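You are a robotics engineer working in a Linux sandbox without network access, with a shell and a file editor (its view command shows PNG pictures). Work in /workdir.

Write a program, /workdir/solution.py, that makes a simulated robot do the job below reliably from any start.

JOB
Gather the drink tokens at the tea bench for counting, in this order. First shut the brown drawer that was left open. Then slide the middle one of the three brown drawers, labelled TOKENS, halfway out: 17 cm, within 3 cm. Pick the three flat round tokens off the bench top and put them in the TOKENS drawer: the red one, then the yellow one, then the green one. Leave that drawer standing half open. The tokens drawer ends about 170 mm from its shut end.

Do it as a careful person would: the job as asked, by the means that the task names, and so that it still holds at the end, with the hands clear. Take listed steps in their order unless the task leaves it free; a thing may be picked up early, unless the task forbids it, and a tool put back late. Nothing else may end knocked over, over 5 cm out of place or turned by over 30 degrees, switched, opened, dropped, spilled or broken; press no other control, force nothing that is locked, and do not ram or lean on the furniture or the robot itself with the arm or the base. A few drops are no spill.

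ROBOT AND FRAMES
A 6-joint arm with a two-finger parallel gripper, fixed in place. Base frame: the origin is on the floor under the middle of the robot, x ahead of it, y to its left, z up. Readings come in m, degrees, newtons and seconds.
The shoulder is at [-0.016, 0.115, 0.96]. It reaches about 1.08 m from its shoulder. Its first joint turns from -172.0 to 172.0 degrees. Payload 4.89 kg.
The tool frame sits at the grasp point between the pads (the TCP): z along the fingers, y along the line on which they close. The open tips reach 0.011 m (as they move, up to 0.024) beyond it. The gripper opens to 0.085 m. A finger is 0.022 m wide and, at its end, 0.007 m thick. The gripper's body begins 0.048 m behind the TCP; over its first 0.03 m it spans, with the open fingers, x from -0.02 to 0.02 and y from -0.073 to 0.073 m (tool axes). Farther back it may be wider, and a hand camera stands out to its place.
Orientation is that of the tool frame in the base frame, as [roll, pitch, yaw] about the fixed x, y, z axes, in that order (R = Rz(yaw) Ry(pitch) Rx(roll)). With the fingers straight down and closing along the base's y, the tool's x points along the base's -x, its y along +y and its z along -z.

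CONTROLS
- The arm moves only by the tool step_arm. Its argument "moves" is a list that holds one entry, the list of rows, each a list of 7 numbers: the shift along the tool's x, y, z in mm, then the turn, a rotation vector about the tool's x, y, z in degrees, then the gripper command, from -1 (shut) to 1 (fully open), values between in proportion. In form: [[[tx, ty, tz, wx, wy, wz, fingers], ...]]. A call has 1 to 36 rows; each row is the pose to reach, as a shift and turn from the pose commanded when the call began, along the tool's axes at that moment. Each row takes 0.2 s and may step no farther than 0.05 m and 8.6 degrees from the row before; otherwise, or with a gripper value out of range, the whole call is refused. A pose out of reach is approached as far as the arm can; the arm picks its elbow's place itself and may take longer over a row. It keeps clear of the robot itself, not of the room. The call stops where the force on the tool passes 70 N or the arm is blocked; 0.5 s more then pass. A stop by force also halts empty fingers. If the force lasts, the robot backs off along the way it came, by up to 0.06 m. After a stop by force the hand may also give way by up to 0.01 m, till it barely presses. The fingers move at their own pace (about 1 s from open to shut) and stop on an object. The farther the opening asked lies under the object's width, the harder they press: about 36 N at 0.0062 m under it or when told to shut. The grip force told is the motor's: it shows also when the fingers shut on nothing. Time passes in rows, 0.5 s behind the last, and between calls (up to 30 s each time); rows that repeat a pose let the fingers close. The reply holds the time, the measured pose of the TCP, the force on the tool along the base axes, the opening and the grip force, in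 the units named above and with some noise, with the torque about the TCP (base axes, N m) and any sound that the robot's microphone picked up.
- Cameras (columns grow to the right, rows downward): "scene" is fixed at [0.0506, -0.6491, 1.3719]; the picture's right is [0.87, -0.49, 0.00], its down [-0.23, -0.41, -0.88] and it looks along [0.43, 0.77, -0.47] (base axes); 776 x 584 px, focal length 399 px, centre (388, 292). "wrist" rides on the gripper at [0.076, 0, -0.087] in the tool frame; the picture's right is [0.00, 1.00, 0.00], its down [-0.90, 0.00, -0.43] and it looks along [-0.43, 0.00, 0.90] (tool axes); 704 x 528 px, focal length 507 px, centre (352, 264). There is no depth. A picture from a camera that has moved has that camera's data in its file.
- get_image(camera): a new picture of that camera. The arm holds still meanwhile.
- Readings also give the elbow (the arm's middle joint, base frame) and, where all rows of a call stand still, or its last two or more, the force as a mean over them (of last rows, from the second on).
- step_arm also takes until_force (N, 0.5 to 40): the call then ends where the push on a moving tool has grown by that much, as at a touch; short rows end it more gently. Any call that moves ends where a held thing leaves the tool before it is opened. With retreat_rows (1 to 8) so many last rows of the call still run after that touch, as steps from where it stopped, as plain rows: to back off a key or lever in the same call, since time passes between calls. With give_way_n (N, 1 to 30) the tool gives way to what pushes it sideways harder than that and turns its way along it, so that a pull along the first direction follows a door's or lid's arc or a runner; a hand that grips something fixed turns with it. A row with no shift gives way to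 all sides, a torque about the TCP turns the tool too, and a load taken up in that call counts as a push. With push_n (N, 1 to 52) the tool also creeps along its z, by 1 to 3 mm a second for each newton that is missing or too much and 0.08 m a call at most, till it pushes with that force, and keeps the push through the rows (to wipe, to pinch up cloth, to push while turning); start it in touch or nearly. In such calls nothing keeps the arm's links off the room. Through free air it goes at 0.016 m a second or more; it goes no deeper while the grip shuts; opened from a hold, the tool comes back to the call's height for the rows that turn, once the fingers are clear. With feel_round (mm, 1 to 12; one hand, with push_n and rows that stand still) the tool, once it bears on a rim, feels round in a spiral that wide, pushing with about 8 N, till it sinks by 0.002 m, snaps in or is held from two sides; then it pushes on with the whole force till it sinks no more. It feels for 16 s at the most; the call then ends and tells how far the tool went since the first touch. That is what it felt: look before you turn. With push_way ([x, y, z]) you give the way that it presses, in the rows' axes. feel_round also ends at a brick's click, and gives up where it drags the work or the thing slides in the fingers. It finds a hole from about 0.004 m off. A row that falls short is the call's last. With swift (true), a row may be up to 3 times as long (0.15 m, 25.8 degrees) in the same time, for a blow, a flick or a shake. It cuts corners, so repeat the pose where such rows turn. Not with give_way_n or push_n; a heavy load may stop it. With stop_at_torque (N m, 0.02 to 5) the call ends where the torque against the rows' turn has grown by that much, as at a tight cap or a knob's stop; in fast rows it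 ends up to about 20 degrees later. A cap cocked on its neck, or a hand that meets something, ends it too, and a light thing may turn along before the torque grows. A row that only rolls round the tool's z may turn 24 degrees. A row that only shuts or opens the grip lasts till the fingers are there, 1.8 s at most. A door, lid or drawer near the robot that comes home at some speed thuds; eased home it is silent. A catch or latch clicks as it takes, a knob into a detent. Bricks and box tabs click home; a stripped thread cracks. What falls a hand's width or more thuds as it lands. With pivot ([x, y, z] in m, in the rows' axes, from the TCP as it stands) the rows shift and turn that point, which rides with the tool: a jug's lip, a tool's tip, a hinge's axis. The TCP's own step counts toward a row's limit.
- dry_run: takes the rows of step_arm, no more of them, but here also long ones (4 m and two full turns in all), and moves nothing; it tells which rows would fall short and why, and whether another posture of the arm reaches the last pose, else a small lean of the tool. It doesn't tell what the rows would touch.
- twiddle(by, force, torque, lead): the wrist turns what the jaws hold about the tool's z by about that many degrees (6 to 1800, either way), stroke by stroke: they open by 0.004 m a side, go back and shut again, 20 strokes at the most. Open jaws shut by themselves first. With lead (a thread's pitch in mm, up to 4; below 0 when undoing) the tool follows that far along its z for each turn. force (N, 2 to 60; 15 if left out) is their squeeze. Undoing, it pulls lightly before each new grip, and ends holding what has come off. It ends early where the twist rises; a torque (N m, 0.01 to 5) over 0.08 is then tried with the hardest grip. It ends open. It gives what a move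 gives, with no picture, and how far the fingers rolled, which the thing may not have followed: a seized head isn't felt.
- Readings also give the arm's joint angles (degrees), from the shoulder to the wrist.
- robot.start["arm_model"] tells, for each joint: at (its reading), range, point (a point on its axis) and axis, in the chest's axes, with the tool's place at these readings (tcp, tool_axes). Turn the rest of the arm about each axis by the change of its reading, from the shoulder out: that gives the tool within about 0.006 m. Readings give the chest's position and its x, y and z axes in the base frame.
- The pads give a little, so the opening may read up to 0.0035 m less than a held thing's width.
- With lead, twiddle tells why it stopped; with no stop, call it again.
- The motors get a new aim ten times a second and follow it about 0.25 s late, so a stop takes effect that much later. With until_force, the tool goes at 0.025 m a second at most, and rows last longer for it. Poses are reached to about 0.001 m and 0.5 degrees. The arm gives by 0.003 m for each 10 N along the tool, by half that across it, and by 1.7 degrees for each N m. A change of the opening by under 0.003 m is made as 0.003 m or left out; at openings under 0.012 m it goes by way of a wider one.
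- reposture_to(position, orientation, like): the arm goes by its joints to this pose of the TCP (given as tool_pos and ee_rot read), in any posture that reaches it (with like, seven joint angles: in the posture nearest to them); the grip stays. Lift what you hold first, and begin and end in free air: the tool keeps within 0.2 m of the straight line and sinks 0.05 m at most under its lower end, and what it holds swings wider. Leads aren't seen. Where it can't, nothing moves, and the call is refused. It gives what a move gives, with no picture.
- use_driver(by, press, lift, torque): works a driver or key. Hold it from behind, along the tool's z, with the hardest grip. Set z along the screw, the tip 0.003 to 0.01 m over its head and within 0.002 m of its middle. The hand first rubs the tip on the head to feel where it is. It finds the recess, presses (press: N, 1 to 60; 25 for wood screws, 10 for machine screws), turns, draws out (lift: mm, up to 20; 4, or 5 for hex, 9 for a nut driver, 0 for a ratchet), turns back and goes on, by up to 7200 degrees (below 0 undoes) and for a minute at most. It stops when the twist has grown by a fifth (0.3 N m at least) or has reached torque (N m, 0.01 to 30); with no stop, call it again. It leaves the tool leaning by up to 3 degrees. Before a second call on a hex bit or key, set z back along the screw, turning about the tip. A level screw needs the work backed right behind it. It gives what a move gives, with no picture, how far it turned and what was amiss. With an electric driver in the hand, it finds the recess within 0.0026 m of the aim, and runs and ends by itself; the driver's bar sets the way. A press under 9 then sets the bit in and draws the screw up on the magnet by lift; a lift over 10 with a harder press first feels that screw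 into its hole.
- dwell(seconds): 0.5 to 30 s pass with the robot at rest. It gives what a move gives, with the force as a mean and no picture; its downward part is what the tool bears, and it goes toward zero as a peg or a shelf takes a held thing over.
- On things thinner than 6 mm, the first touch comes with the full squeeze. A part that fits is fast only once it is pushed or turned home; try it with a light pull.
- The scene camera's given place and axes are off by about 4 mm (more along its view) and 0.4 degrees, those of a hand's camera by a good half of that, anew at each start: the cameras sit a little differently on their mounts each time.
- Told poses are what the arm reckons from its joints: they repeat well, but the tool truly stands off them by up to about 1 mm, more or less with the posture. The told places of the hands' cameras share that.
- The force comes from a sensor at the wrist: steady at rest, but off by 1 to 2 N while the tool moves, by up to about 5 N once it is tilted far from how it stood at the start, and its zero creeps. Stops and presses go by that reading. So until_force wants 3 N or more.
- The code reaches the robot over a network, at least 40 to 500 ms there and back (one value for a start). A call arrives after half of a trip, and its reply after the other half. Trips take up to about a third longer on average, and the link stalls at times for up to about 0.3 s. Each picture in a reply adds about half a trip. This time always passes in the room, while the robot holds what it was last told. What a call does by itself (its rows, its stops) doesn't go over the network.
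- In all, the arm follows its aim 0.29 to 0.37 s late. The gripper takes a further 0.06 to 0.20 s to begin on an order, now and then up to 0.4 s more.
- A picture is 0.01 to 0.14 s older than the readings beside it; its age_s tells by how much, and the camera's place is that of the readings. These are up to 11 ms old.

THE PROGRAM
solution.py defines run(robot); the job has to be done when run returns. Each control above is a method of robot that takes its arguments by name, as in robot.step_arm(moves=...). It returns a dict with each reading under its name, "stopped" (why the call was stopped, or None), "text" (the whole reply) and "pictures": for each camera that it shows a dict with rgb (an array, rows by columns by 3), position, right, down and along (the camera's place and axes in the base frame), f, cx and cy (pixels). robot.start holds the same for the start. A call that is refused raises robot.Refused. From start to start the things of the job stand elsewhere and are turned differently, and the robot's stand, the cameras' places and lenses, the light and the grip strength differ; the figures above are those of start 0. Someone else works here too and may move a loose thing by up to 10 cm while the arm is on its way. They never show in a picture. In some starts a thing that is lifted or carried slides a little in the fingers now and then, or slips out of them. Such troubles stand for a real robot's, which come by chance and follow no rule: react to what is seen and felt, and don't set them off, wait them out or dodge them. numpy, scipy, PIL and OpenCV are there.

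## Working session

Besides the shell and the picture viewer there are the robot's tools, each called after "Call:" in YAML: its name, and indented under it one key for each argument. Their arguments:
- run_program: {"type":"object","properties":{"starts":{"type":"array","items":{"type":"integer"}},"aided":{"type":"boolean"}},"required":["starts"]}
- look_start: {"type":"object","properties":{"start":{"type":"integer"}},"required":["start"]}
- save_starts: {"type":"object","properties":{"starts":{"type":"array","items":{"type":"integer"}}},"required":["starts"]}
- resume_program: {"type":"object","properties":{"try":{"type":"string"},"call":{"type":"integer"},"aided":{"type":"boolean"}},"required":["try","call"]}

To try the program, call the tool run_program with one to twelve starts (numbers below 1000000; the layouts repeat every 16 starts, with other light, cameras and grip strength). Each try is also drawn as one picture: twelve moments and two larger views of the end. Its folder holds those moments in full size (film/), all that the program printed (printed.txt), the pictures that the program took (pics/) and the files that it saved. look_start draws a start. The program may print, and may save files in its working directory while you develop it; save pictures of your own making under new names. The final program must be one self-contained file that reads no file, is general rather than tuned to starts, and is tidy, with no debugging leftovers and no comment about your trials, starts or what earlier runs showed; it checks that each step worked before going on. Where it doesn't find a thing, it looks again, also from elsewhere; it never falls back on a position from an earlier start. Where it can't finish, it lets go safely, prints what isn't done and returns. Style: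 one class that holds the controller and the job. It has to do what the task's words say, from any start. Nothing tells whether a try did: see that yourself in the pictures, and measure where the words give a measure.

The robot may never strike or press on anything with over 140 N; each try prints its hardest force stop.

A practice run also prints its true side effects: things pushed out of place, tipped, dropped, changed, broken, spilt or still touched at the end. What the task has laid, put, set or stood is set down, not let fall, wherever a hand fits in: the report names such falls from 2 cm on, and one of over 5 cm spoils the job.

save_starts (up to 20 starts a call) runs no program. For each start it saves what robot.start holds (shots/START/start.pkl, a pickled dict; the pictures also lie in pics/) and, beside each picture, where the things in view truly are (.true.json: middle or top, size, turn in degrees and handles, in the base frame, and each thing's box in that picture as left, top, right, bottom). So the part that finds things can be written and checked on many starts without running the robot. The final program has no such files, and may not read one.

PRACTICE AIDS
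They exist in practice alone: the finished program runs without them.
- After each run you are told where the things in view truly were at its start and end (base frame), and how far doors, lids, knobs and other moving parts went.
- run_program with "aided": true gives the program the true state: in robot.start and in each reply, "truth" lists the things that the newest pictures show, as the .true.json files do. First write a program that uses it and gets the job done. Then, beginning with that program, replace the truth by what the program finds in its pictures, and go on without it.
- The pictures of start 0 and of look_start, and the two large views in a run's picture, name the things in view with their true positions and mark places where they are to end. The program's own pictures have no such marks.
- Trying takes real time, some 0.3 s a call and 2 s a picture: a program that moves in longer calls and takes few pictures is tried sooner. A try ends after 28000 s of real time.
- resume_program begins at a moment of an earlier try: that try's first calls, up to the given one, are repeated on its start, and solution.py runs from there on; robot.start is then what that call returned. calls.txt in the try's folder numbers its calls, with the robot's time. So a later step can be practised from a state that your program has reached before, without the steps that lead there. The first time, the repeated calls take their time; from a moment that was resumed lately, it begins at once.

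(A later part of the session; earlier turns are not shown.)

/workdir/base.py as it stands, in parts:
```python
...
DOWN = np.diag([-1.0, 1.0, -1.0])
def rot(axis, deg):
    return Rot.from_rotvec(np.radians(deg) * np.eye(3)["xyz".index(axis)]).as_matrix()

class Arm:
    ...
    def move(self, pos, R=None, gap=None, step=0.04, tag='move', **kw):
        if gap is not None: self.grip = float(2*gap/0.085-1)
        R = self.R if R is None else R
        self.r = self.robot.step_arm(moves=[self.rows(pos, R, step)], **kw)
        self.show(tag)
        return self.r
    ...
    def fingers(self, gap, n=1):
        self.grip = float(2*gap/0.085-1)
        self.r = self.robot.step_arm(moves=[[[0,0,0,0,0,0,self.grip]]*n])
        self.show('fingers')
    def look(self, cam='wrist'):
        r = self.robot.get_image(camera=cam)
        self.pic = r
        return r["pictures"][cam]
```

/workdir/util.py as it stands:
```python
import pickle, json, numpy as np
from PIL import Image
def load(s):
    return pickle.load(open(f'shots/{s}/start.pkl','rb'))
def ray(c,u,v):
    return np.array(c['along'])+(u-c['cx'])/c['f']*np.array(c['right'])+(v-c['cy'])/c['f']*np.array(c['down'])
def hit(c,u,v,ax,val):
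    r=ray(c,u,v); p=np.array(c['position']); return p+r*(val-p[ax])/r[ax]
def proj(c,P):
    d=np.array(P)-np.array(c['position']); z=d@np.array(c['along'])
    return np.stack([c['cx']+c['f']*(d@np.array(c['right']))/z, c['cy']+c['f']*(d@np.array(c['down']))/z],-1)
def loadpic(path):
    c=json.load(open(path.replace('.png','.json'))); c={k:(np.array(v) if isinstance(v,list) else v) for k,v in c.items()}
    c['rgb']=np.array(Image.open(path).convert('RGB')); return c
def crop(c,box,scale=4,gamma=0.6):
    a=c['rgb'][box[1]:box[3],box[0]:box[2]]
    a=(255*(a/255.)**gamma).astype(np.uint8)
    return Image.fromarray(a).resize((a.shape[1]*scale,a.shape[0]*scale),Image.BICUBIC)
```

```bash
cd /workdir; ls runs/002_start0 runs/002_start0/pics; cat runs/002_start0/printed.txt | cut -c1-260 | head -120
```

```text
runs/002_start0:
calls.txt
film
film.png
pics
printed.txt
solution.py

runs/002_start0/pics:
000_scene.json
000_scene.png
000_wrist.json
000_wrist.png
002_wrist.json
002_wrist.png
005_wrist.json
005_wrist.png
007_wrist.json
007_wrist.png
010_wrist.json
010_wrist.png
011_scene.json
011_scene.png
013_wrist.json
013_wrist.png
014_scene.json
014_scene.png
016_wrist.json
016_wrist.png
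020_wrist.json
020_wrist.png
021_scene.json
021_scene.png
026_wrist.json
026_wrist.png
028_wrist.json
028_wrist.png
031_wrist.json
031_wrist.png
032_scene.json
032_scene.png
037_wrist.json
037_wrist.png
038_scene.json
038_scene.png
042_wrist.json
042_wrist.png
045_wrist.json
045_wrist.png
046_scene.json
046_scene.png
048_wrist.json
048_wrist.png
050_wrist.json
050_wrist.png
053_wrist.json
053_wrist.png
057_wrist.json
057_wrist.png
058_scene.json
058_scene.png
move t 2.7 [0.3798, 0.0003, 1.1493] [-180.0, 20.1, -180.0] F [0.3, 0.3, -1.4] T [-0.05, -0.03, 0.01] gap 0.0852 0.0 q [-34.5, -42.3, 0.0, 121.5, 96.0, 78.7, -32.8] STOP None []
clock: 2.7
tool_pos: [0.3798, 0.0003, 1.1493]
ee_rot: [-180.0, 20.1, -180.0]
force: [0.3, 0.3, -1.4]
ft_torque: [-0.05, -0.03, 0.01]
finger_gap: 0.0852
grip_force: 0.0
joint angles: [-34.5, -42.3, 0.0, 121.5, 96.0, 78.7, -32.8]
elbow: [-0.172, 0.1681, 1.2748]
joints allow a turn about the tool's z of: [200.0, -140.0]
chest position: [0.0, 0.0, 0.9601]
chest axes: [[1.0, -0.0001, 0.0], [0.0001, 1.0, 0.0], [0.0, 0.0, 1.0]]
dict_keys(['stopped', 'text', 'clock', 'tool_pos', 'ee_rot', 'force', 'ft_torque', 'finger_gap', 'grip_force', 'joint angles', 'elbow', "joints allow a turn about the tool's z of", 'chest position', 'chest axes', 'truth', 'pictures'])
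taken
dict_keys(['stopped', 'text', 'taken', 'truth', 'pictures'])
move t 5.3 [0.3798, -0.3003, 1.1505] [179.9, 20.1, 179.9] F [0.5, 0.5, -1.7] T [-0.08, 0.0, -0.01] gap 0.0852 0.0 q [-72.3, -18.2, 0.0, 107.8, 95.8, 70.9, -71.1] STOP None []
move t 9.5 [0.3789, 0.3001, 0.9988] [180.0, 19.7, -179.9] F [0.0, 0.8, -1.3] T [-0.12, -0.07, -0.01] gap 0.0852 0.1 q [31.1, -11.7, 0.0, 128.9, 134.3, 100.0, 29.5] STOP None []
move t 12.9 [0.4686, 0.3201, 0.8199] [124.8, 0.0, 89.9] F [0.4, 1.5, -2.0] T [-0.14, -0.17, -0.16] gap 0.0404 0.0 q [36.3, 42.3, 0.0, 136.6, 228.1, 119.1, 112.8] STOP None []
move t 18.0 [0.5492, 0.3215, 0.762] [124.8, 0.0, 89.9] F [-2.2, 0.8, -1.1] T [-0.12, -0.29, -0.16] gap 0.0404 0.1 q [29.9, 53.3, 0.0, 125.4, 230.0, 114.3, 108.2] STOP None []
fingers t 20.1 [0.5505, 0.3213, 0.7626] [124.9, 0.3, 90.1] F [0.7, 1.2, 0.6] T [-0.29, -0.31, -0.05] gap 0.0096 35.5 q [29.8, 53.2, 0.0, 125.3, 229.7, 114.1, 107.8] STOP None []
clock: 20.1
tool_pos: [0.5505, 0.3213, 0.7626]
ee_rot: [124.9, 0.3, 90.1]
force: [0.7, 1.2, 0.6]
mean force: [0.14, 1.02, -0.6]
ft_torque: [-0.29, -0.31, -0.05]
finger_gap: 0.0096
grip_force: 35.5
joint angles: [29.8, 53.2, 0.0, 125.3, 229.7, 114.1, 107.8]
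elbow: [0.3523, 0.175, 1.2152]
joints allow a turn about the tool's z of: [60.0, -280.0]
chest position: [0.0, 0.0, 0.9601]
chest axes: [[1.0, 0.0, 0.0], [0.0, 1.0, 0.0], [0.0, 0.0, 1.0]]
move t 22.8 [0.6695, 0.321, 0.7625] [125.1, 0.4, 90.2] F [-2.0, 0.0, 0.8] T [-0.29, -0.2, 0.07] gap 0.0096 36.1 q [23.1, 55.2, 0.0, 110.8, 218.5, 108.8, 103.4] STOP None []
clock: 22.8
tool_pos: [0.6695, 0.321, 0.7625]
ee_rot: [125.1, 0.4, 90.2]
force: [-2.0, 0.0, 0.8]
ft_torque: [-0.29, -0.2, 0.07]
finger_gap: 0.0096
grip_force: 36.1
joint angles: [23.1, 55.2, 0.0, 110.8, 218.5, 108.8, 103.4]
elbow: [0.3779, 0.1441, 1.2029]
joints allow a turn about the tool's z of: [70.0, -270.0]
chest position: [-0.0001, 0.0, 0.9601]
chest axes: [[1.0, 0.0, 0.0001], [0.0, 1.0, 0.0], [-0.0001, 0.0, 1.0]]
move t 26.1 [0.6982, 0.3211, 0.7626] [125.3, 0.4, 90.3] F [-1.2, -0.1, 0.8] T [-0.19, -0.18, -0.06] gap 0.0096 35.8 q [21.9, 56.1, 0.0, 106.8, 215.5, 107.7, 102.6] STOP stopped in row 13: the force on the tool changed by as much as was asked; the commanded pos
clock: 26.1
tool_pos: [0.6982, 0.3211, 0.7626]
ee_rot: [125.3, 0.4, 90.3]
force: [-1.2, -0.1, 0.8]
ft_torque: [-0.19, -0.18, -0.06]
finger_gap: 0.0096
grip_force: 35.8
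joint angles: [21.9, 56.1, 0.0, 106.8, 215.5, 107.7, 102.6]
elbow: [0.3848, 0.1381, 1.197]
joints allow a turn about the tool's z of: [70.0, -270.0]
chest position: [-0.0001, -0.0001, 0.9601]
chest axes: [[1.0, 0.0, 0.0001], [0.0, 1.0, 0.0001], [-0.0001, -0.0001, 1.0]]
stopped in row 13: the force on the tool changed by as much as was asked; the commanded pose now lies on the row's line, as far along as the tool got
fingers t 27.8 [0.6982, 0.3211, 0.7626] [125.2, 0.4, 90.3] F [-0.9, 0.0, 1.2] T [-0.19, -0.14, -0.09] gap 0.0096 36.5 q [21.9, 56.1, 0.0, 106.8, 215.6, 107.7, 102.5] STOP None []
clock: 27.8
tool_pos: [0.6982, 0.3211, 0.7626]
ee_rot: [125.2, 0.4, 90.3]
force: [-0.9, 0.0, 1.2]
mean force: [-0.8, 0.02, 1.01]
ft_torque: [-0.19, -0.14, -0.09]
finger_gap: 0.0096
grip_force: 36.5
joint angles: [21.9, 56.1, 0.0, 106.8, 215.6, 107.7, 102.5]
elbow: [0.3848, 0.1381, 1.197]
joints allow a turn about the tool's z of: [70.0, -270.0]
chest position: [-0.0001, -0.0001, 0.9601]
chest axes: [[1.0, 0.0, 0.0001], [0.0, 1.0, 0.0001], [-0.0001, -0.0001, 1.0]]
fingers t 30.2 [0.6978, 0.3212, 0.7625] [125.2, 0.4, 90.3] F [-1.1, 1.5, -3.4] T [-0.12, -0.2, -0.12] gap 0.04 0.0 q [21.9, 56.1, 0.0, 106.8, 215.6, 107.7, 102.6] STOP None []
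move t 31.5 [0.6007, 0.3213, 0.8297] [124.9, 0.0, 90.3] F [0.5, 1.2, -3.0] T [-0.08, -0.27, -0.12] gap 0.04 0.0 q [26.5, 43.3, 0.0, 122.5, 217.9, 111.2, 105.7] STOP None []
move t 34.9 [0.599, -0.1305, 0.8323] [125.0, -0.2, 90.0] F [0.7, 1.4, -2.3] T [-0.14, -0.15, -0.15] gap 0.04 0.0 q [-42.5, 39.0, 0.0, 140.6, 226.0, 56.2, 62.4] STOP None []
move t 40.9 [0.6974, -0.1302, 0.7637] [125.3, 0.2, 89.9] F [-1.2, 1.3, -2.4] T [-0.1, -0.15, -0.09] gap 0.04 0.0 q [-33.4, 52.7, 0.0, 122.1, 224.6, 63.5, 69.1] STOP stopped in row 4: the force on the tool changed by as much as was asked; the commanded pose now
fingers t 42.8 [0.6974, -0.1302, 0.7638] [125.3, 0.4, 90.0] F [0.2, 1.4, -2.0] T [-0.2, -0.2, -0.1] gap 0.0096 35.9 q [-33.4, 52.7, 0.0, 122.1, 224.6, 63.5, 68.9] STOP None []
move t 44.6 [0.6778, -0.1301, 0.7636] [125.1, 0.5, 90.1] F [3.3, -0.2, -2.0] T [-0.22, -0.11, -0.12] gap 0.0096 35.4 q [-34.8, 52.5, 0.0, 125.1, 227.1, 62.4, 67.8] STOP None []
move t 47.1 [0.5589, -0.1301, 0.7636] [125.2, 0.5, 90.0] F [3.1, -2.8, -2.1] T [-0.18, -0.21, 0.08] gap 0.0096 35.6 q [-47.3, 54.5, 0.0, 143.2, 241.7, 53.3, 57.7] STOP None []
clock: 47.1
tool_pos: [0.5589, -0.1301, 0.7636]
ee_rot: [125.2, 0.5, 90.0]
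force: [3.1, -2.8, -2.1]
ft_torque: [-0.18, -0.21, 0.08]
finger_gap: 0.0096
grip_force: 35.6
joint angles: [-47.3, 54.5, 0.0, 143.2, 241.7, 53.3, 57.7]
elbow: [0.3002, -0.2489, 1.2069]
out of reach, approached as far as the arm can: row 9 (row 9: the arm would meet the robot's body; short by 0.004 m and 0.0 degrees)
joints allow a turn about the tool's z of: [110.0, -230.0]
chest position: [0.0, -0.0001, 0.9601]
chest axes: [[1.0, 0.0, -0.0001], [0.0, 1.0, 0.0001], [0.0001, -0.0001, 1.0]]
fingers t 48.8 [0.5588, -0.1301, 0.7636] [125.2, 0.5, 90.0] F [2.7, -3.7, -2.0] T [-0.16, -0.09, 0.05] gap 0.0096 35.8 q [-47.3, 54.4, 0.0, 143.2, 241.6, 53.4, 57.8] STOP None []
fingers t 51.0 [0.5588, -0.1301, 0.7636] [125.2, 0.5, 90.0] F [1.1, 0.6, -2.2] T [-0.04, -0.13, -0.06] gap 0.04 0.1 q [-47.3, 54.4, 0.0, 143.2, 241.6, 53.4, 57.6] STOP None []
move t 52.0 [0.5588, -0.1301, 0.7636] [125.2, 0.5, 90.0] F [1.0, 0.5, -2.0] T [-0.05, -0.11, -0.05] gap 0.04 0.1 q [-47.3, 54.4, 0.0, 143.2, 241.6, 53.4, 57.6] STOP None []
move t 55.7 [0.4197, -0.1298, 1.0503] [-179.9, -0.1, 179.9] F [1.2, 0.5, -1.0] T [-0.06, 0.14, 0.0] gap 0.0852 0.1 q [-40.3, -17.3, 0.0, 118.1, 100.7, 90.1, -40.2] STOP None []
move t 57.8 [0.6012, -0.1298, 1.0001] [-179.9, -0.3, 179.8] F [0.3, 0.0, -0.3] T [-0.03, 0.01, 0.01] gap 0.0852 0.1 q [-27.3, 10.0, 0.0, 100.4, 110.2, 90.2, -27.1] STOP None []
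move t 59.3 [0.6995, -0.1293, 1.0003] [179.7, -0.1, -179.6] F [0.1, 0.8, -0.6] T [-0.15, -0.01, 0.02] gap 0.0852 0.0 q [-23.4, 22.5, 0.0, 83.8, 106.1, 89.7, -23.7] STOP None []
move t 61.6 [0.5, -0.1299, 0.9485] [-179.7, 35.5, -179.8] F [0.7, 1.0, -2.1] T [-0.11, -0.1, -0.04] gap 0.0852 0.1 q [-47.6, -9.4, 0.0, 144.5, 161.0, 64.8, -41.7] STOP None []
move t 64.6 [0.5493, -0.48, 0.9487] [179.6, -0.1, 180.0] F [0.9, 1.2, -0.6] T [-0.18, 0.14, 0.01] gap 0.0852 0.0 q [-55.8, 29.2, 0.0, 81.7, 110.5, 89.9, -55.7] STOP None []
move t 68.0 [0.6003, -0.4804, 0.8599] [-179.8, 40.0, -90.1] F [0.2, 0.2, -0.8] T [0.07, -0.02, 0.03] gap 0.0852 0.1 q [-59.0, 57.5, 0.0, 44.9, 66.8, 70.4, -155.1] STOP None []
```

View /workdir/runs/002_start0/film.png

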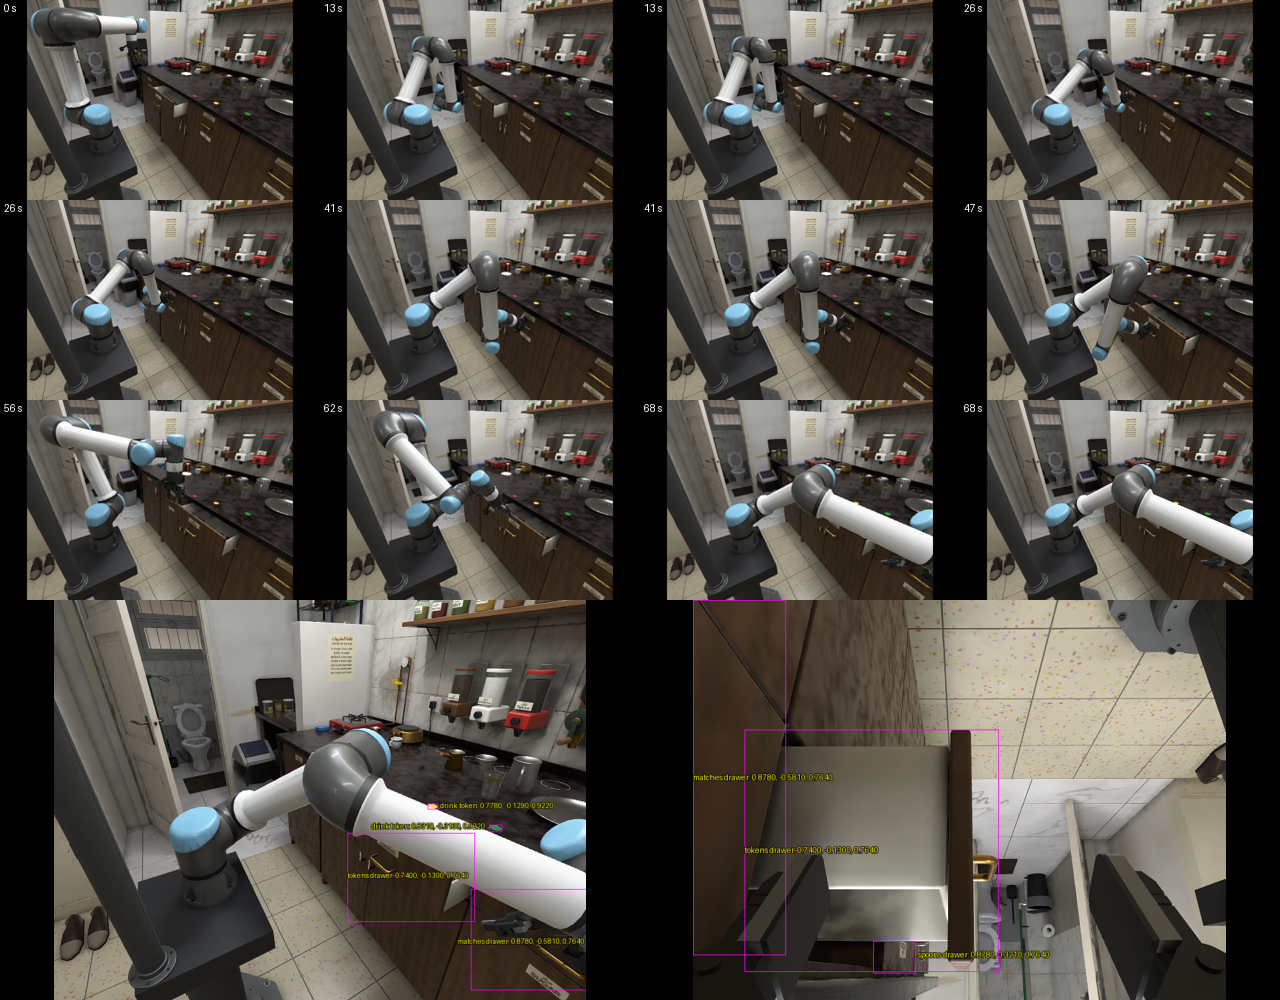

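```bash
cd /workdir; cat > sheet.py <<'EOF'
import sys,glob
from PIL import Image, ImageDraw
import numpy as np
out=sys.argv[1]; cols=int(sys.argv[2]); w=int(sys.argv[3]); files=sys.argv[4:]
h=w*3//4; rows=(len(files)+cols-1)//cols
im=Image.new('RGB',(w*cols,h*rows))
for i,f in enumerate(files):
    a=Image.open(f).convert('RGB').resize((w,h),Image.LANCZOS); ImageDraw.Draw(a).text((3,3),f[-30:],fill=(0,255,255))
    im.paste(a,((i%cols)*w,(i//cols)*h))
im.save(out)
EOF
python3 sheet.py pics/a.png 4 470 runs/002_start0/pics/0*[1-9]_wrist.png runs/002_start0/pics/0[1-9]0_wrist.png; cat runs/002_start0/calls.txt | head -20
```

```text
1 2.7 s step_arm
2 2.8 s get_image
3 5.3 s step_arm
4 5.4 s get_image
5 9.5 s step_arm
6 9.7 s get_image
7 12.9 s step_arm
8 13.0 s get_image
9 13.2 s get_image
10 18.0 s step_arm
11 18.1 s get_image
12 18.2 s get_image
13 20.1 s step_arm
14 20.2 s get_image
15 22.8 s step_arm
16 26.1 s step_arm
17 26.1 s get_image
18 26.3 s get_image
19 27.8 s step_arm
20 30.2 s step_arm
```

View /workdir/pics/a.png

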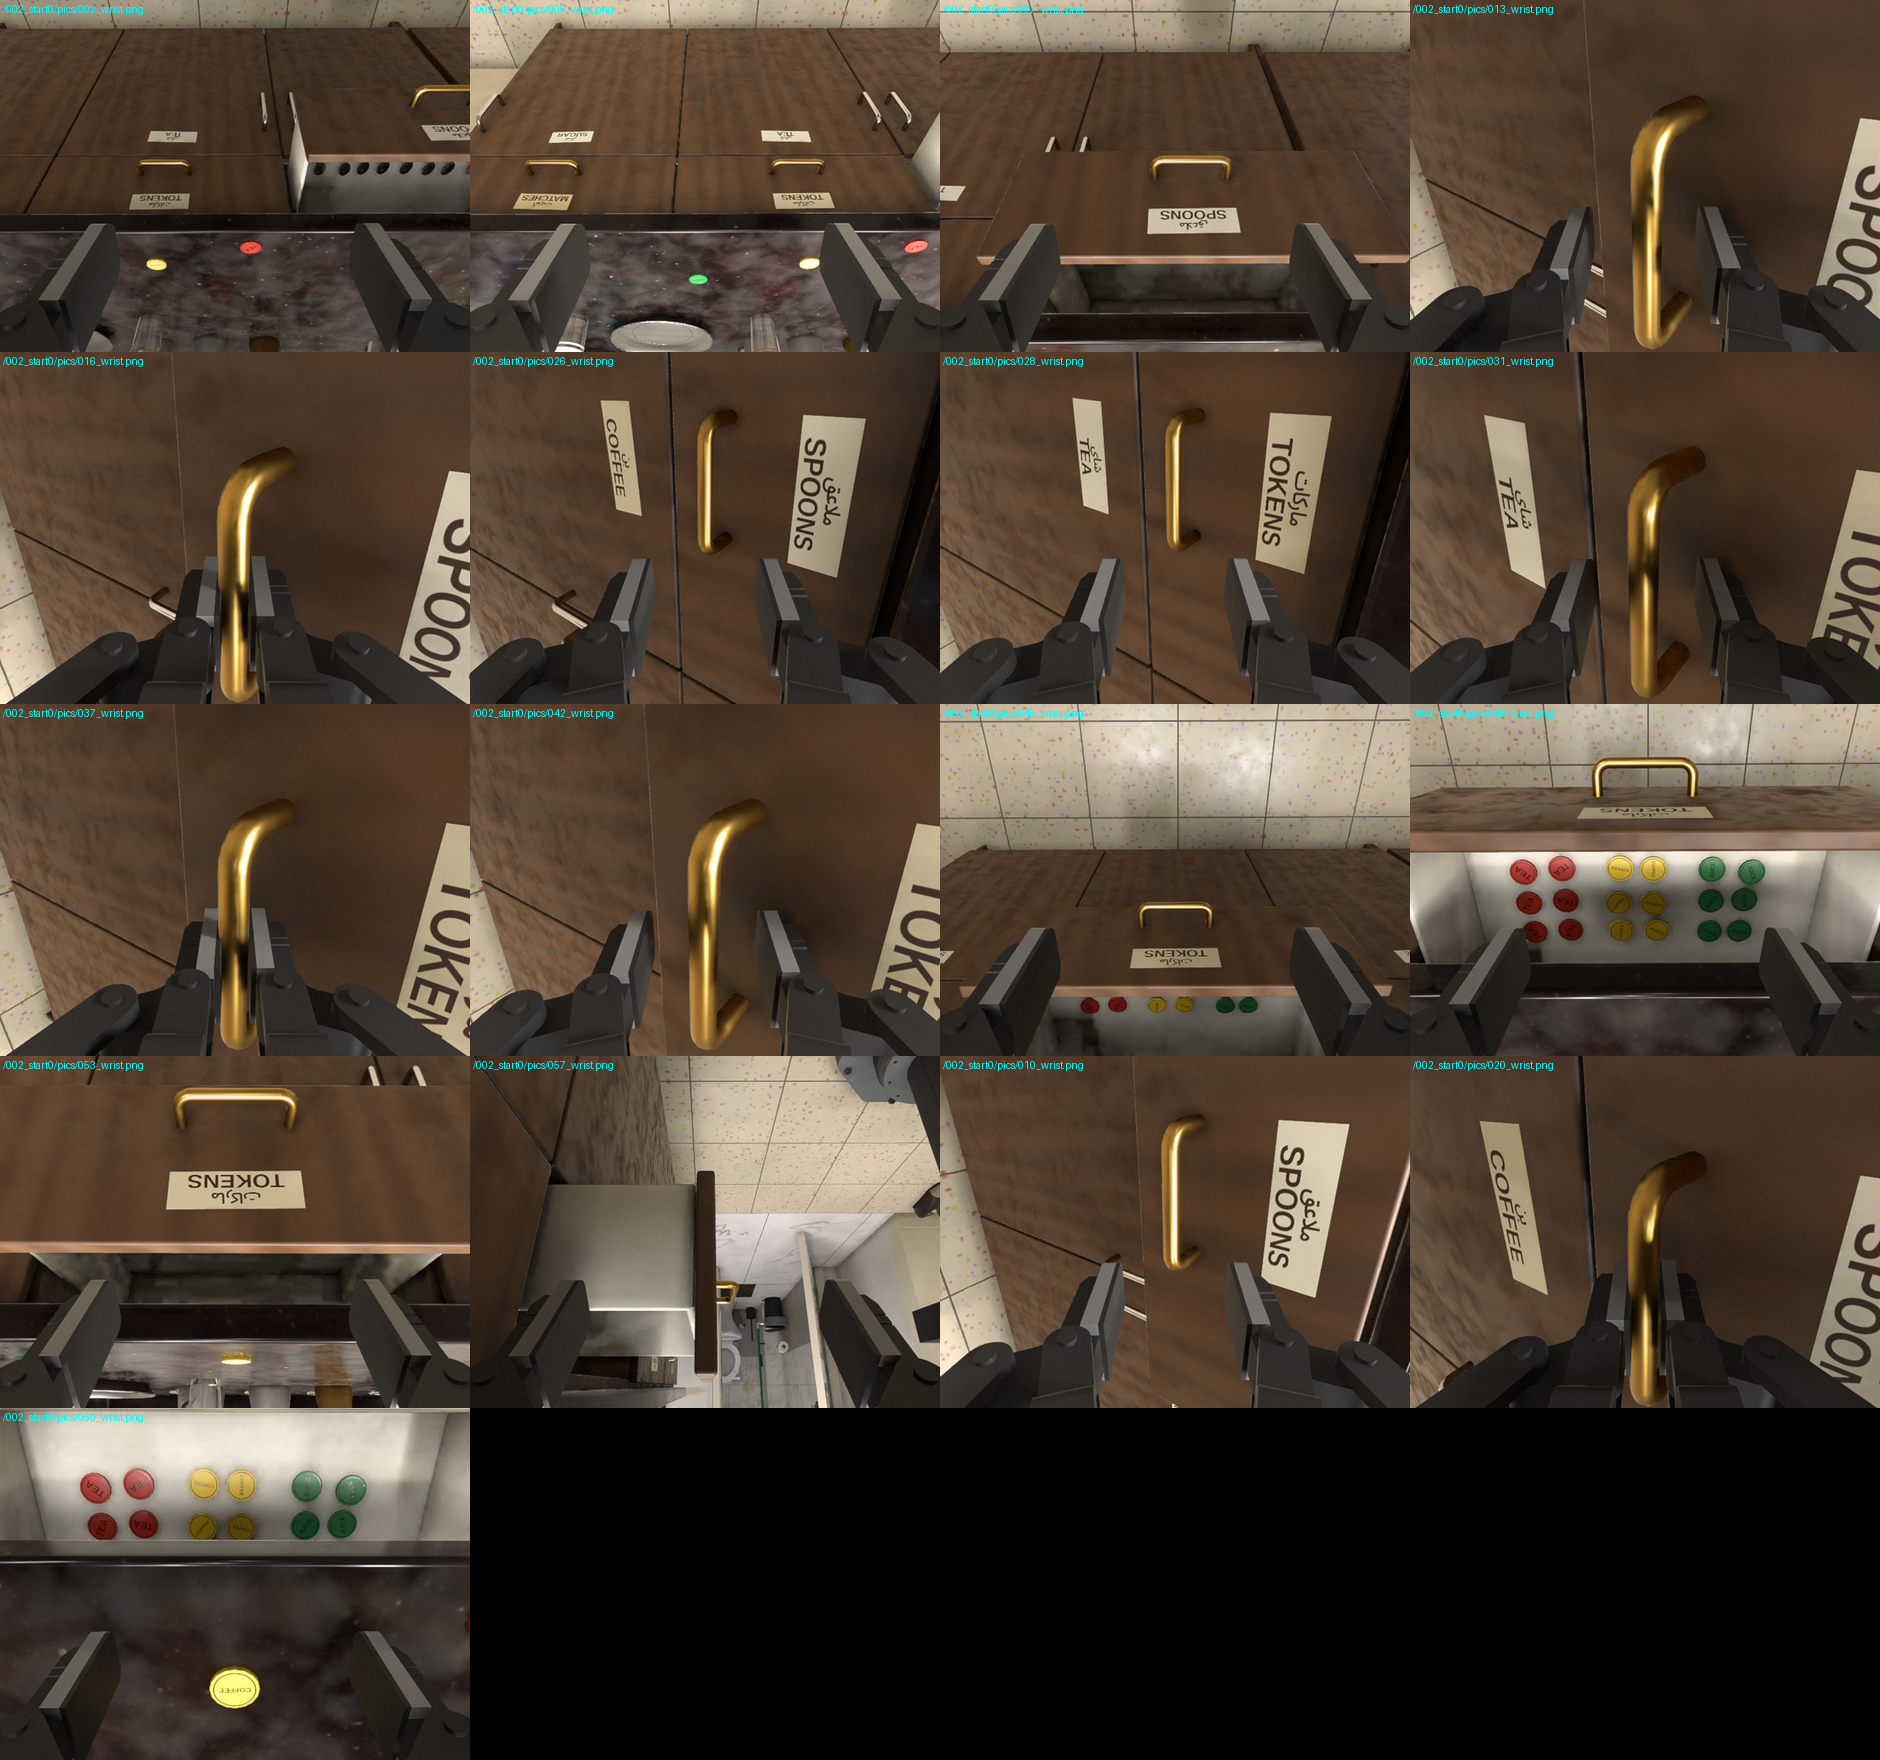

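```bash
cd /workdir; python3 -c "
from util import *
np.set_printoptions(precision=4,suppress=True,linewidth=200)
from scipy.ndimage import gaussian_filter1d
from scipy.signal import find_peaks
for n in ['045','048','050','053','002']:
    c=loadpic(f'runs/002_start0/pics/{n}_wrist.png')
    print(n,c['position'],c['along'],c['right'])
    for u0,u1 in [(270,290),(415,435)]:
        g=np.log(c['rgb'][:,u0:u1].astype(float).mean(1)+8)
        d=gaussian_filter1d(g,0.8,axis=0,order=1); m=np.linalg.norm(d,axis=1)
        pk,_=find_peaks(m,height=0.06)
        out=[]
        for p in pk:
            o=0.5*(m[p-1]-m[p+1])/(m[p-1]-2*m[p]+m[p+1]); r=ray(c,(u0+u1)/2,p+o+0.5)
            out.append(f'{p+o:.1f}({d[p].sum():+.2f},s={r[0]/-r[2]:.4f})')
        print('  ',' '.join(out))
im=Image.new('RGB',(1408,1056))
for i,n in enumerate(['045','048','050','053']):
    im.paste(crop(loadpic(f'runs/002_start0/pics/{n}_wrist.png'),(0,0,704,528),1,0.6),((i%2)*704,(i//2)*528))
im.save('pics/a.png')
"
```

```text
045 [ 0.3434 -0.129   1.1375] [ 0.4281 -0.0033 -0.9037] [ 0.0024  1.     -0.0025]
   23.9(-0.95,s=0.0006) 26.3(+0.84,s=0.0046) 168.9(-0.75,s=0.2635) 171.2(+0.70,s=0.2683) 217.8(-0.78,s=0.3676) 303.7(+0.16,s=0.5743) 395.9(-0.54,s=0.8385) 422.1(+0.69,s=0.9234) 426.2(-0.18,s=0.9372) 438.9(-0.28,s=0.9802) 444.0(-0.12,s=0.9980) 460.4(+0.20,s=1.0566)
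   23.5(-0.71,s=0.0006) 26.1(+0.88,s=0.0048) 168.4(-0.72,s=0.2630) 170.8(+0.70,s=0.2679) 207.9(-0.11,s=0.3463) 217.1(-0.40,s=0.3665) 224.9(+0.15,s=0.3841) 302.8(+0.13,s=0.5725) 305.2(-0.12,s=0.5786) 365.6(+0.10,s=0.7463) 394.6(-0.54,s=0.8345) 422.6(+0.74,s=0.9251) 426.1(-0.41,s=0.9369) 438.8(-0.84,s=0.9799) 442.5(-0.30,s=0.9927) 443.7(-0.31,s=0.9970) 450.3(-0.12,s=1.0201) 462.7(+0.89,s=1.0647)
048 [ 0.5249 -0.1287  1.0868] [ 0.4266 -0.0038 -0.9044] [ 0.003   1.     -0.0028]
   82.9(-0.16,s=0.0985) 86.5(+0.18,s=0.1048) 88.9(-0.10,s=0.1092) 91.5(+0.20,s=0.1138) 95.0(-0.16,s=0.1201) 124.0(-0.20,s=0.1736) 137.4(+0.11,s=0.1992) 139.8(-0.34,s=0.2039) 154.9(+0.72,s=0.2335) 159.0(+0.15,s=0.2416) 171.8(-0.92,s=0.2676) 186.9(-0.14,s=0.2990) 189.5(+0.32,s=0.3044) 218.2(-0.34,s=0.3666) 221.1(+1.52,s=0.3730) 389.0(-1.40,s=0.8142) 393.5(-0.21,s=0.8282) 396.7(-0.12,s=0.8381) 424.7(-0.21,s=0.9288) 428.3(+0.25,s=0.9408) 432.4(+0.30,s=0.9547) 438.8(+1.34,s=0.9766) 442.0(-1.62,s=0.9878) 509.5(-0.11,s=1.2409)
   82.9(-0.18,s=0.0993) 88.2(-0.30,s=0.1087) 91.0(+0.53,s=0.1137) 98.8(-0.11,s=0.1278) 123.3(-0.17,s=0.1730) 133.2(-0.11,s=0.1918) 137.1(+0.17,s=0.1992) 139.1(-0.34,s=0.2033) 145.2(-0.12,s=0.2150) 153.5(+0.88,s=0.2315) 159.1(-0.11,s=0.2426) 170.7(-0.98,s=0.2660) 186.3(-0.30,s=0.2983) 190.0(+0.39,s=0.3061) 192.6(+0.48,s=0.3117) 217.2(-0.66,s=0.3650) 220.1(+1.61,s=0.3714) 239.9(-0.14,s=0.4163) 388.1(-1.53,s=0.8117) 428.4(+0.19,s=0.9413) 432.7(+0.72,s=0.9560) 438.7(+1.73,s=0.9765) 441.2(-1.35,s=0.9851) 513.4(-0.12,s=1.2565)
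050 [ 0.6228 -0.1294  1.0871] [ 0.4306  0.0065 -0.9025] [-0.0057  1.      0.0044]
   0.7(-0.38,s=-0.0323) 3.0(+0.12,s=-0.0287) 5.9(+0.34,s=-0.0242) 196.8(+0.51,s=0.3259) 199.1(-0.49,s=0.3308) 222.0(-1.11,s=0.3811) 231.1(+1.27,s=0.4016) 234.3(+0.86,s=0.4089) 237.3(-1.50,s=0.4157)
   6.7(+0.28,s=-0.0244) 196.9(+0.35,s=0.3248) 199.1(-0.27,s=0.3294) 222.0(-1.11,s=0.3799) 228.2(+0.30,s=0.3938) 231.8(+0.38,s=0.4020) 234.9(+0.91,s=0.4090) 237.3(-0.71,s=0.4145)
053 [ 0.3869 -0.1293  0.9754] [ 0.875  -0.0045 -0.4841] [ 0.0017  1.     -0.0061]
   47.3(+0.62,s=0.7804) 50.3(-0.13,s=0.7886) 56.7(+0.65,s=0.8061) 65.9(-0.61,s=0.8324) 172.9(+1.37,s=1.2322) 178.6(-0.25,s=1.2605) 184.9(-0.13,s=1.2923) 188.2(+0.30,s=1.3094) 193.1(-0.31,s=1.3354) 197.0(+0.34,s=1.3565) 229.9(-1.45,s=1.5569) 278.4(+0.57,s=1.9435) 284.2(-0.22,s=1.9986) 295.4(-1.23,s=2.1140) 323.0(-0.30,s=2.4483) 328.4(+0.25,s=2.5240) 333.1(+0.19,s=2.5922) 353.3(+0.11,s=2.9256) 369.9(+0.61,s=3.2587) 372.3(-1.22,s=3.3131) 377.5(-0.42,s=3.4343) 387.5(+0.12,s=3.6883) 425.6(+1.62,s=5.0616) 428.9(-1.14,s=5.2228) 430.9(+0.38,s=5.3221) 449.2(+0.11,s=6.4639) 480.8(-0.11,s=9.9969) 484.3(+0.19,s=10.6194) 493.2(-0.34,s=12.6132) 496.2(+0.12,s=13.4430) 517.4(-0.12,s=24.8497) 524.5(+0.12,s=34.1986)
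   42.9(+0.62,s=0.7676) 45.0(-0.52,s=0.7733) 47.4(+0.54,s=0.7795) 50.2(-0.13,s=0.7871) 51.9(-0.17,s=0.7917) 55.8(+0.37,s=0.8025) 59.9(+0.56,s=0.8139) 66.4(-0.66,s=0.8326) 107.0(+0.10,s=0.9612) 171.7(+1.22,s=1.2240) 193.8(-0.54,s=1.3360) 196.2(+0.71,s=1.3491) 228.7(-1.29,s=1.5448) 280.7(+0.64,s=1.9583) 284.4(-0.50,s=1.9940) 295.9(-1.52,s=2.1118) 317.8(-0.12,s=2.3696) 321.0(-0.16,s=2.4108) 324.9(-0.17,s=2.4640) 328.3(+0.39,s=2.5116) 333.4(+0.20,s=2.5860) 372.6(-0.96,s=3.3023) 381.3(+0.11,s=3.5059) 384.7(-0.14,s=3.5938) 422.9(+0.99,s=4.8938) 426.9(+0.99,s=5.0819) 428.7(-0.46,s=5.1692) 431.2(+0.62,s=5.2956) 446.1(-0.14,s=6.1778) 466.0(+0.16,s=7.8878) 467.9(-0.23,s=8.1018) 470.2(+0.12,s=8.3675) 484.4(-0.11,s=10.4748) 493.4(-0.44,s=12.4013) 497.1(+0.14,s=13.4244) 498.6(+0.14,s=13.8868)
002 [0.2782 0.0012 1.2051] [ 0.7146 -0.0021 -0.6996] [ 0.0021  1.     -0.0008]
   35.8(-0.13,s=0.3922) 41.9(-0.63,s=0.4038) 196.9(+1.47,s=0.7846) 213.2(-1.33,s=0.8370) 230.7(+0.31,s=0.8972) 232.7(-0.29,s=0.9043) 239.0(+0.32,s=0.9271) 243.4(+0.59,s=0.9434) 247.3(-0.82,s=0.9579) 263.0(+0.25,s=1.0190) 289.9(+1.05,s=1.1335) 313.1(-1.01,s=1.2431) 318.9(+0.33,s=1.2727) 321.3(-0.85,s=1.2851) 336.0(-0.19,s=1.3632) 345.9(+1.63,s=1.4193) 349.8(-1.37,s=1.4419) 355.2(+0.27,s=1.4746) 365.9(-0.13,s=1.5409) 378.8(-0.25,s=1.6269) 383.1(+0.16,s=1.6564) 389.1(+0.14,s=1.6987) 414.9(+0.11,s=1.8993) 444.7(+0.11,s=2.1715) 463.0(-0.10,s=2.3656) 468.4(+0.14,s=2.4282) 489.4(-0.14,s=2.6918) 497.6(+0.12,s=2.8067) 521.8(+0.11,s=3.1917)
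   16.9(-0.12,s=0.3577) 41.7(-0.66,s=0.4038) 64.5(+0.12,s=0.4491) 75.9(+0.12,s=0.4729) 138.0(+0.16,s=0.6180) 144.1(-0.11,s=0.6338) 146.0(-0.11,s=0.6389) 157.2(+0.16,s=0.6689) 229.1(+0.15,s=0.8920) 231.4(-0.35,s=0.9003) 234.0(+0.28,s=0.9094) 238.0(+0.34,s=0.9239) 243.3(+0.20,s=0.9435) 246.0(-0.45,s=0.9534) 318.9(+0.79,s=1.2730) 321.2(-1.33,s=1.2846) 332.0(+0.11,s=1.3422) 346.7(+1.38,s=1.4244) 349.1(-0.74,s=1.4385) 358.6(-0.17,s=1.4960) 371.9(-0.13,s=1.5808) 411.1(-0.11,s=1.8681) 419.0(+0.17,s=1.9340) 436.3(-0.12,s=2.0897) 442.0(-0.24,s=2.1445) 444.6(+0.11,s=2.1703) 455.9(+0.25,s=2.2880) 458.3(-0.15,s=2.3143) 475.0(+0.14,s=2.5070) 478.7(-0.15,s=2.5524) 505.9(-0.11,s=2.9314) 522.3(+0.16,s=3.2007)
```

View /workdir/pics/a.png

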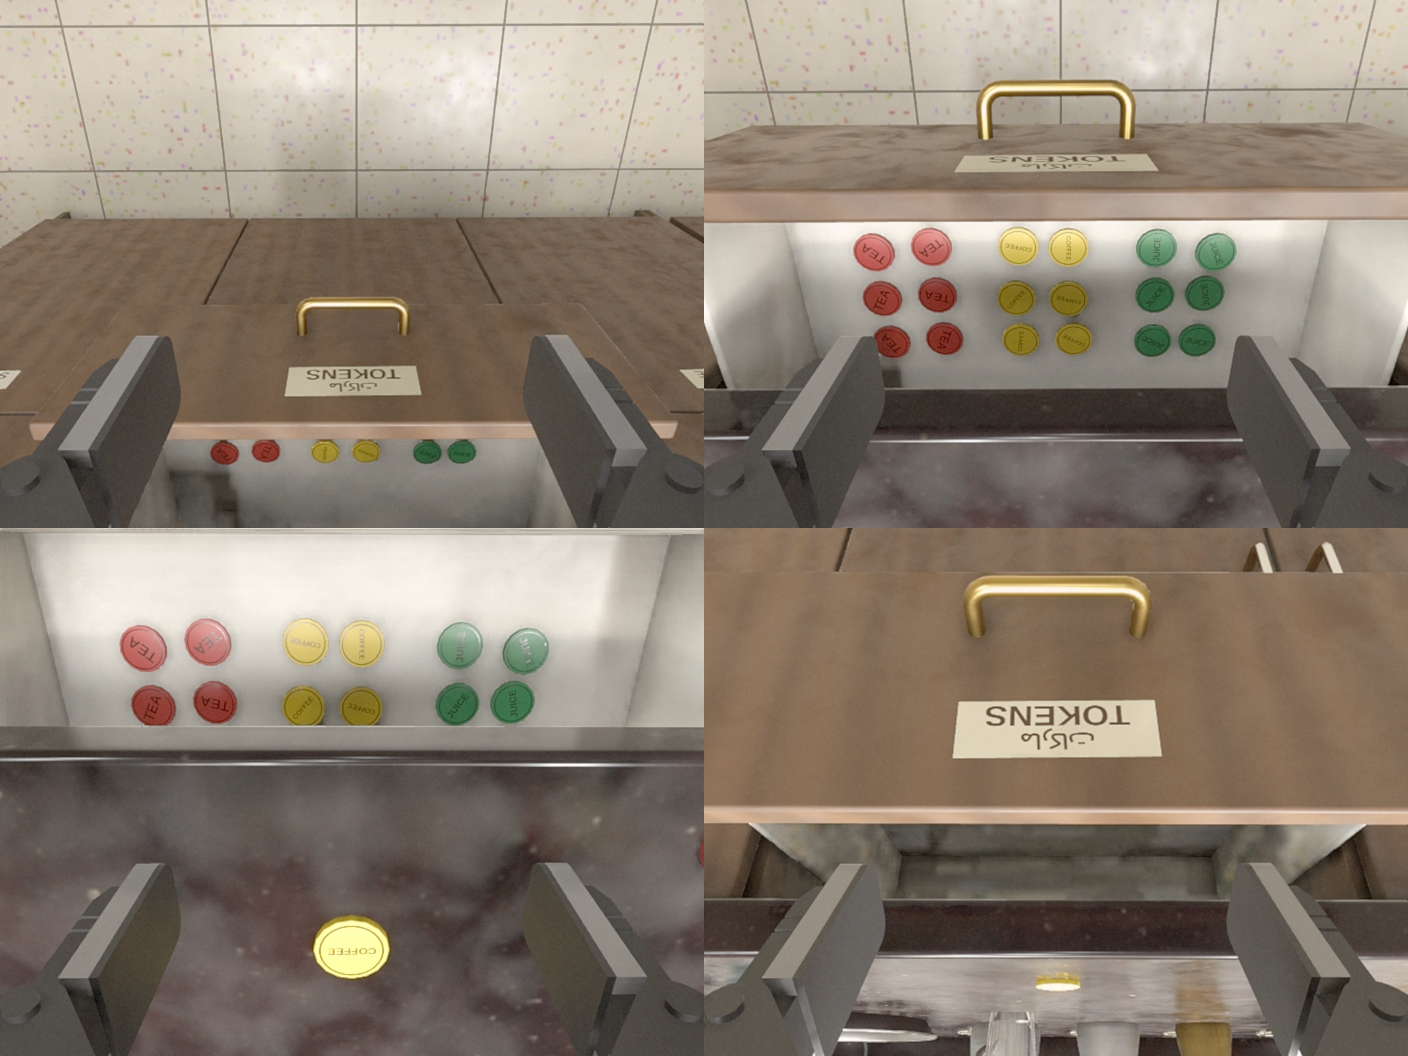

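```bash
cd /workdir; python3 -c "
from util import *
np.set_printoptions(precision=4,suppress=True,linewidth=200)
C={n:loadpic(f'runs/002_start0/pics/{n}_wrist.png') for n in ['045','048','050','053','002']}
def tri(name,obs):
    A=[];b=[]
    for n,s in obs:
        p=C[n]['position']; k=1/np.hypot(1,s)
        A.append([k,k*s]); b.append(k*(p[0]+s*p[2]))
    x=np.linalg.lstsq(np.array(A),np.array(b),rcond=None)[0]; print(name,x,np.array(A)@x-b)
tri('front top outer',[('045',0.924),('048',0.305),('053',1.95)])
tri('front top inner',[('045',0.98),('048',0.372),('053',2.113)])
tri('front bottom',[('045',0.573),('053',0.77)])
tri('bench bottom',[('048',0.813),('050',0.328),('053',3.306),('002',1.284)])
tri('bench top',[('048',0.982),('050',0.412),('053',5.15),('002',1.43)])
tri('bench top2',[('048',0.955),('050',0.402),('053',4.9)])
def tri3(name,obs):
    A=np.zeros((3,3));b=np.zeros(3)
    for n,u,v in obs:
        r=ray(C[n],u,v); r/=np.linalg.norm(r); M=np.eye(3)-np.outer(r,r); A+=M; b+=M@C[n]['position']
    print(name,np.linalg.solve(A,b))
tri3('yellow tok row1',[('048',1019-704,246.5),('050',306.5,643-528)])
tri3('yellow tok row1',[('048',1068-704,247),('050',362,643-528)])
tri3('red tok row1',[('048',874-704,252),('050',143.5,648-528)])
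tri3('green tok row1',[('048',1215-704,252),('050',526,651-528)])
tri3('yellow tok row3',[('048',1021-704,340),('045',326,453)])
tri3('handle',[('048',1056-704,88),('045',353,302),('053',1057-704,585-528)])
tri3('handle foot',[('048',986-704,136),('045',302,332),('053',976-704,632-528)])
tri3('handle foot',[('048',1127-704,136),('045',404,332),('053',1138-704,632-528)])
for u,v in [(22,534-528),(670,534-528),(70,724-528),(625,724-528)]: print(hit(C['050'],u,v,2,0.71))
print(hit(C['045'],31,438,2,0.872),hit(C['045'],677,438,2,0.872))
"
```

```text
front top outer [0.5906 0.8706] [ 0.0005 -0.0002 -0.0003]
front top inner [0.6045 0.872 ] [ 0.0006 -0.0003 -0.0004]
front bottom [0.5799 0.7247] [0. 0.]
bench bottom [0.6896 0.8842] [-0.      0.0002  0.0003 -0.0004]
bench top [0.6932 0.9156] [ 0.0001 -0.0003 -0.0004  0.0005]
bench top2 [0.6923 0.9127] [ 0.0008 -0.0006 -0.0004]
yellow tok row1 [ 0.6815 -0.1592  0.7225]
yellow tok row1 [ 0.6809 -0.1207  0.7251]
red tok row1 [ 0.6852 -0.2726  0.7245]
green tok row1 [ 0.686  -0.0055  0.7238]
yellow tok row3 [ 0.7656 -0.1597  0.7269]
handle [ 0.5596 -0.1299  0.7596]
handle foot [ 0.5878 -0.1744  0.763 ]
handle foot [ 0.5883 -0.0852  0.7621]
[ 0.6144 -0.346   0.71  ]
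[0.6119 0.0836 0.71  ]
[ 0.7453 -0.3449  0.71  ]
[0.7435 0.085  0.71  ]
[ 0.6024 -0.3529  0.872 ] [0.6024 0.0941 0.872 ]
```

```bash
cd /workdir; cat > ex2.py <<'EOF'

def dry(a, poses):
    p0, R0 = a.pos, a.R
    rows = [[*map(float, R0.T @ (np.array(p) - p0) * 1000), *map(float, Rot.from_matrix(R0.T @ R).as_rotvec(degrees=True)), 0.0] for p, R in poses]
    return a.robot.dry_run(moves=[rows])

def run(robot):
    a = Arm(robot)
    a.move([0.45, -0.2, 1.0], rot('y', -30) @ DOWN @ rot('z', 90))
    first = True
    for y in (-0.13, -0.23):
      for al in (40, 45, 50, 60):
        for psi in (0, 15, 30, 45):
            G = rot('z', psi) @ rot('y', -al) @ DOWN @ rot('z', 90)
            poses = [([0.6, y, 0.9], G)] + [([x, y, 0.762], G) for x in np.arange(0.65, 0.39, -0.02)]
            r = dry(a, poses)
            if first: print(r); first = False
            print(y, al, psi, r['text'][:230].replace('\n', ' | '))
    cam = robot.start['pictures']['scene']
    a.move([0.4, -0.3, 1.15], DOWN, gap=0.032)
    P = np.array([0.22, -0.42, 1.17])
    base = np.degrees(np.arctan2(P[1] - cam['position'][1], P[0] - cam['position'][0]))
    for yaw in (0, -45, -90, -135, -180):
        a.move(P, rot('z', base + yaw) @ DOWN)
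        a.fingers(0.032, 2)
        a.look('scene')
    a.move(P, rot('z', base - 90) @ DOWN)
    a.move(P + [0, 0, 0.1], rot('z', base - 90) @ DOWN); a.look('scene')
    a.move(P + [0, 0, 0.1], rot('z', base) @ DOWN); a.look('scene')
EOF
cat base.py ex2.py > solution.py
```

```text
(no output)
```

Call:
run_program:
  starts: [0]
  aided: true

```text
start 0: the program ran to its end; ended at 35 s after 54 calls; force stops 0; side effects: none; picture: runs/003_start0/film.png
truly, at the start (base frame, m): spoons drawer middle [0.728, 0.321, 0.764], slid to 0.15 (shut 0.0, open 0.336); tokens drawer middle [0.878, -0.13, 0.764], slid to 0.0 (shut 0.0, open 0.336); drink token middle [0.728, 0.024, 0.922], turned -49.0 degrees; drink token middle [0.778, -0.129, 0.922], turned -89.0 degrees; drink token middle [0.831, -0.313, 0.922], turned -77.0 degrees
truly, at the end (base frame, m): spoons drawer middle [0.728, 0.321, 0.764], slid to 0.15 (shut 0.0, open 0.336); tokens drawer middle [0.878, -0.13, 0.764], slid to 0.0 (shut 0.0, open 0.336); drink token middle [0.728, 0.024, 0.922], turned -49.0 degrees; drink token middle [0.778, -0.129, 0.922], turned -89.0 degrees; drink token middle [0.831, -0.313, 0.922], turned -77.0 degrees
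truly, parts that move: spoons drawer slides from 0 (shut) to 336 (open) mm: 150 at the start, 150 to 150 on the way, 150 at the end; tokens drawer slides from 0 (shut) to 336 (open) mm: 0 at the start, 0 to 0 on the way, 0 at the end
ery row is in reach
-0.23 60 45 every row is in reach
move t 10.6 [0.4003, -0.2992, 1.1502] [180.0, 0.0, -180.0] F [0.2, 0.2, -0.8] T [-0.06, 0.0, 0.02] gap 0.0324 0.1 q [-58.5, -8.0, 0.0, 96.3, 88.3, 90.0, -58.5] STOP None []
move t 12.8 [0.2195, -0.421, 1.1699] [-179.8, 0.2, -126.4] F [0.6, 0.6, -0.5] T [-0.1, 0.09, 0.0] gap 0.0324 0.0 q [-86.7, -8.3, 0.0, 93.6, 85.3, 89.8, -140.3] STOP None []
fingers t 13.9 [0.2198, -0.4206, 1.1698] [-179.9, 0.2, -126.4] F [0.4, 1.0, -0.2] T [-0.16, 0.05, 0.0] gap 0.0324 0.1 q [-86.6, -8.3, 0.0, 93.7, 85.4, 89.8, -140.3] STOP None []
move t 16.1 [0.2203, -0.4198, 1.1699] [-179.8, 0.1, -171.5] F [0.6, 0.3, -0.8] T [-0.03, 0.07, 0.01] gap 0.0324 0.1 q [-86.5, -8.5, 0.0, 93.9, 85.6, 89.9, -95.0] STOP None []
fingers t 17.2 [0.2203, -0.4198, 1.1699] [-179.8, 0.1, -171.4] F [0.3, 0.1, -0.5] T [-0.01, 0.04, 0.01] gap 0.0324 0.0 q [-86.5, -8.5, 0.0, 93.9, 85.6, 89.9, -95.1] STOP None []
move t 19.4 [0.2201, -0.4197, 1.1701] [-179.9, -0.2, 143.5] F [0.6, 0.1, -0.2] T [0.0, 0.08, 0.0] gap 0.0324 0.1 q [-86.3, -8.3, 0.0, 93.7, 85.3, 90.2, -49.8] STOP None []
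fingers t 20.6 [0.2201, -0.4197, 1.1701] [-179.9, -0.2, 143.6] F [0.4, 0.0, -0.3] T [-0.01, 0.06, 0.01] gap 0.0324 0.1 q [-86.3, -8.3, 0.0, 93.7, 85.3, 90.2, -49.9] STOP None []
move t 22.7 [0.2198, -0.4201, 1.1703] [179.9, 0.1, 98.2] F [0.2, 0.1, -0.1] T [-0.03, 0.01, -0.01] gap 0.0324 0.1 q [-86.6, -8.4, 0.0, 93.7, 85.4, 89.9, -4.8] STOP None []
fingers t 23.9 [0.2199, -0.4201, 1.1702] [180.0, 0.0, 98.2] F [0.4, 0.2, -0.3] T [-0.05, 0.05, -0.01] gap 0.0324 0.0 q [-86.5, -8.3, 0.0, 93.7, 85.4, 90.0, -4.8] STOP None []
move t 26.0 [0.2199, -0.4201, 1.1703] [-179.9, 0.1, 53.6] F [0.6, 0.2, -0.4] T [-0.04, 0.08, -0.02] gap 0.0324 0.0 q [-86.5, -8.3, 0.0, 93.7, 85.4, 90.1, 40.0] STOP None []
fingers t 27.2 [0.2199, -0.4201, 1.1703] [-180.0, 0.1, 53.7] F [0.6, 0.3, -0.2] T [-0.07, 0.08, -0.02] gap 0.0324 0.0 q [-86.5, -8.3, 0.0, 93.7, 85.4, 90.1, 39.8] STOP None []
move t 30.6 [0.2199, -0.4204, 1.1697] [179.8, 0.1, 143.4] F [0.4, 0.2, -0.5] T [-0.03, 0.06, 0.03] gap 0.0324 0.1 q [-86.6, -8.3, 0.0, 93.7, 85.4, 89.8, -50.0] STOP None []
move t 31.9 [0.2203, -0.4196, 1.27] [-179.9, -0.3, 143.4] F [0.2, 0.9, -0.5] T [-0.11, 0.02, 0.0] gap 0.0324 0.1 q [-86.3, -5.5, 0.0, 76.3, 70.7, 90.3, -49.6] STOP None []
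move t 35.3 [0.2204, -0.4203, 1.2696] [180.0, -0.1, -126.5] F [-0.4, 0.5, -0.8] T [-0.06, -0.06, 0.01] gap 0.0324 0.1 q [-86.4, -5.5, 0.0, 76.4, 70.9, 90.1, -139.9] STOP None []
```

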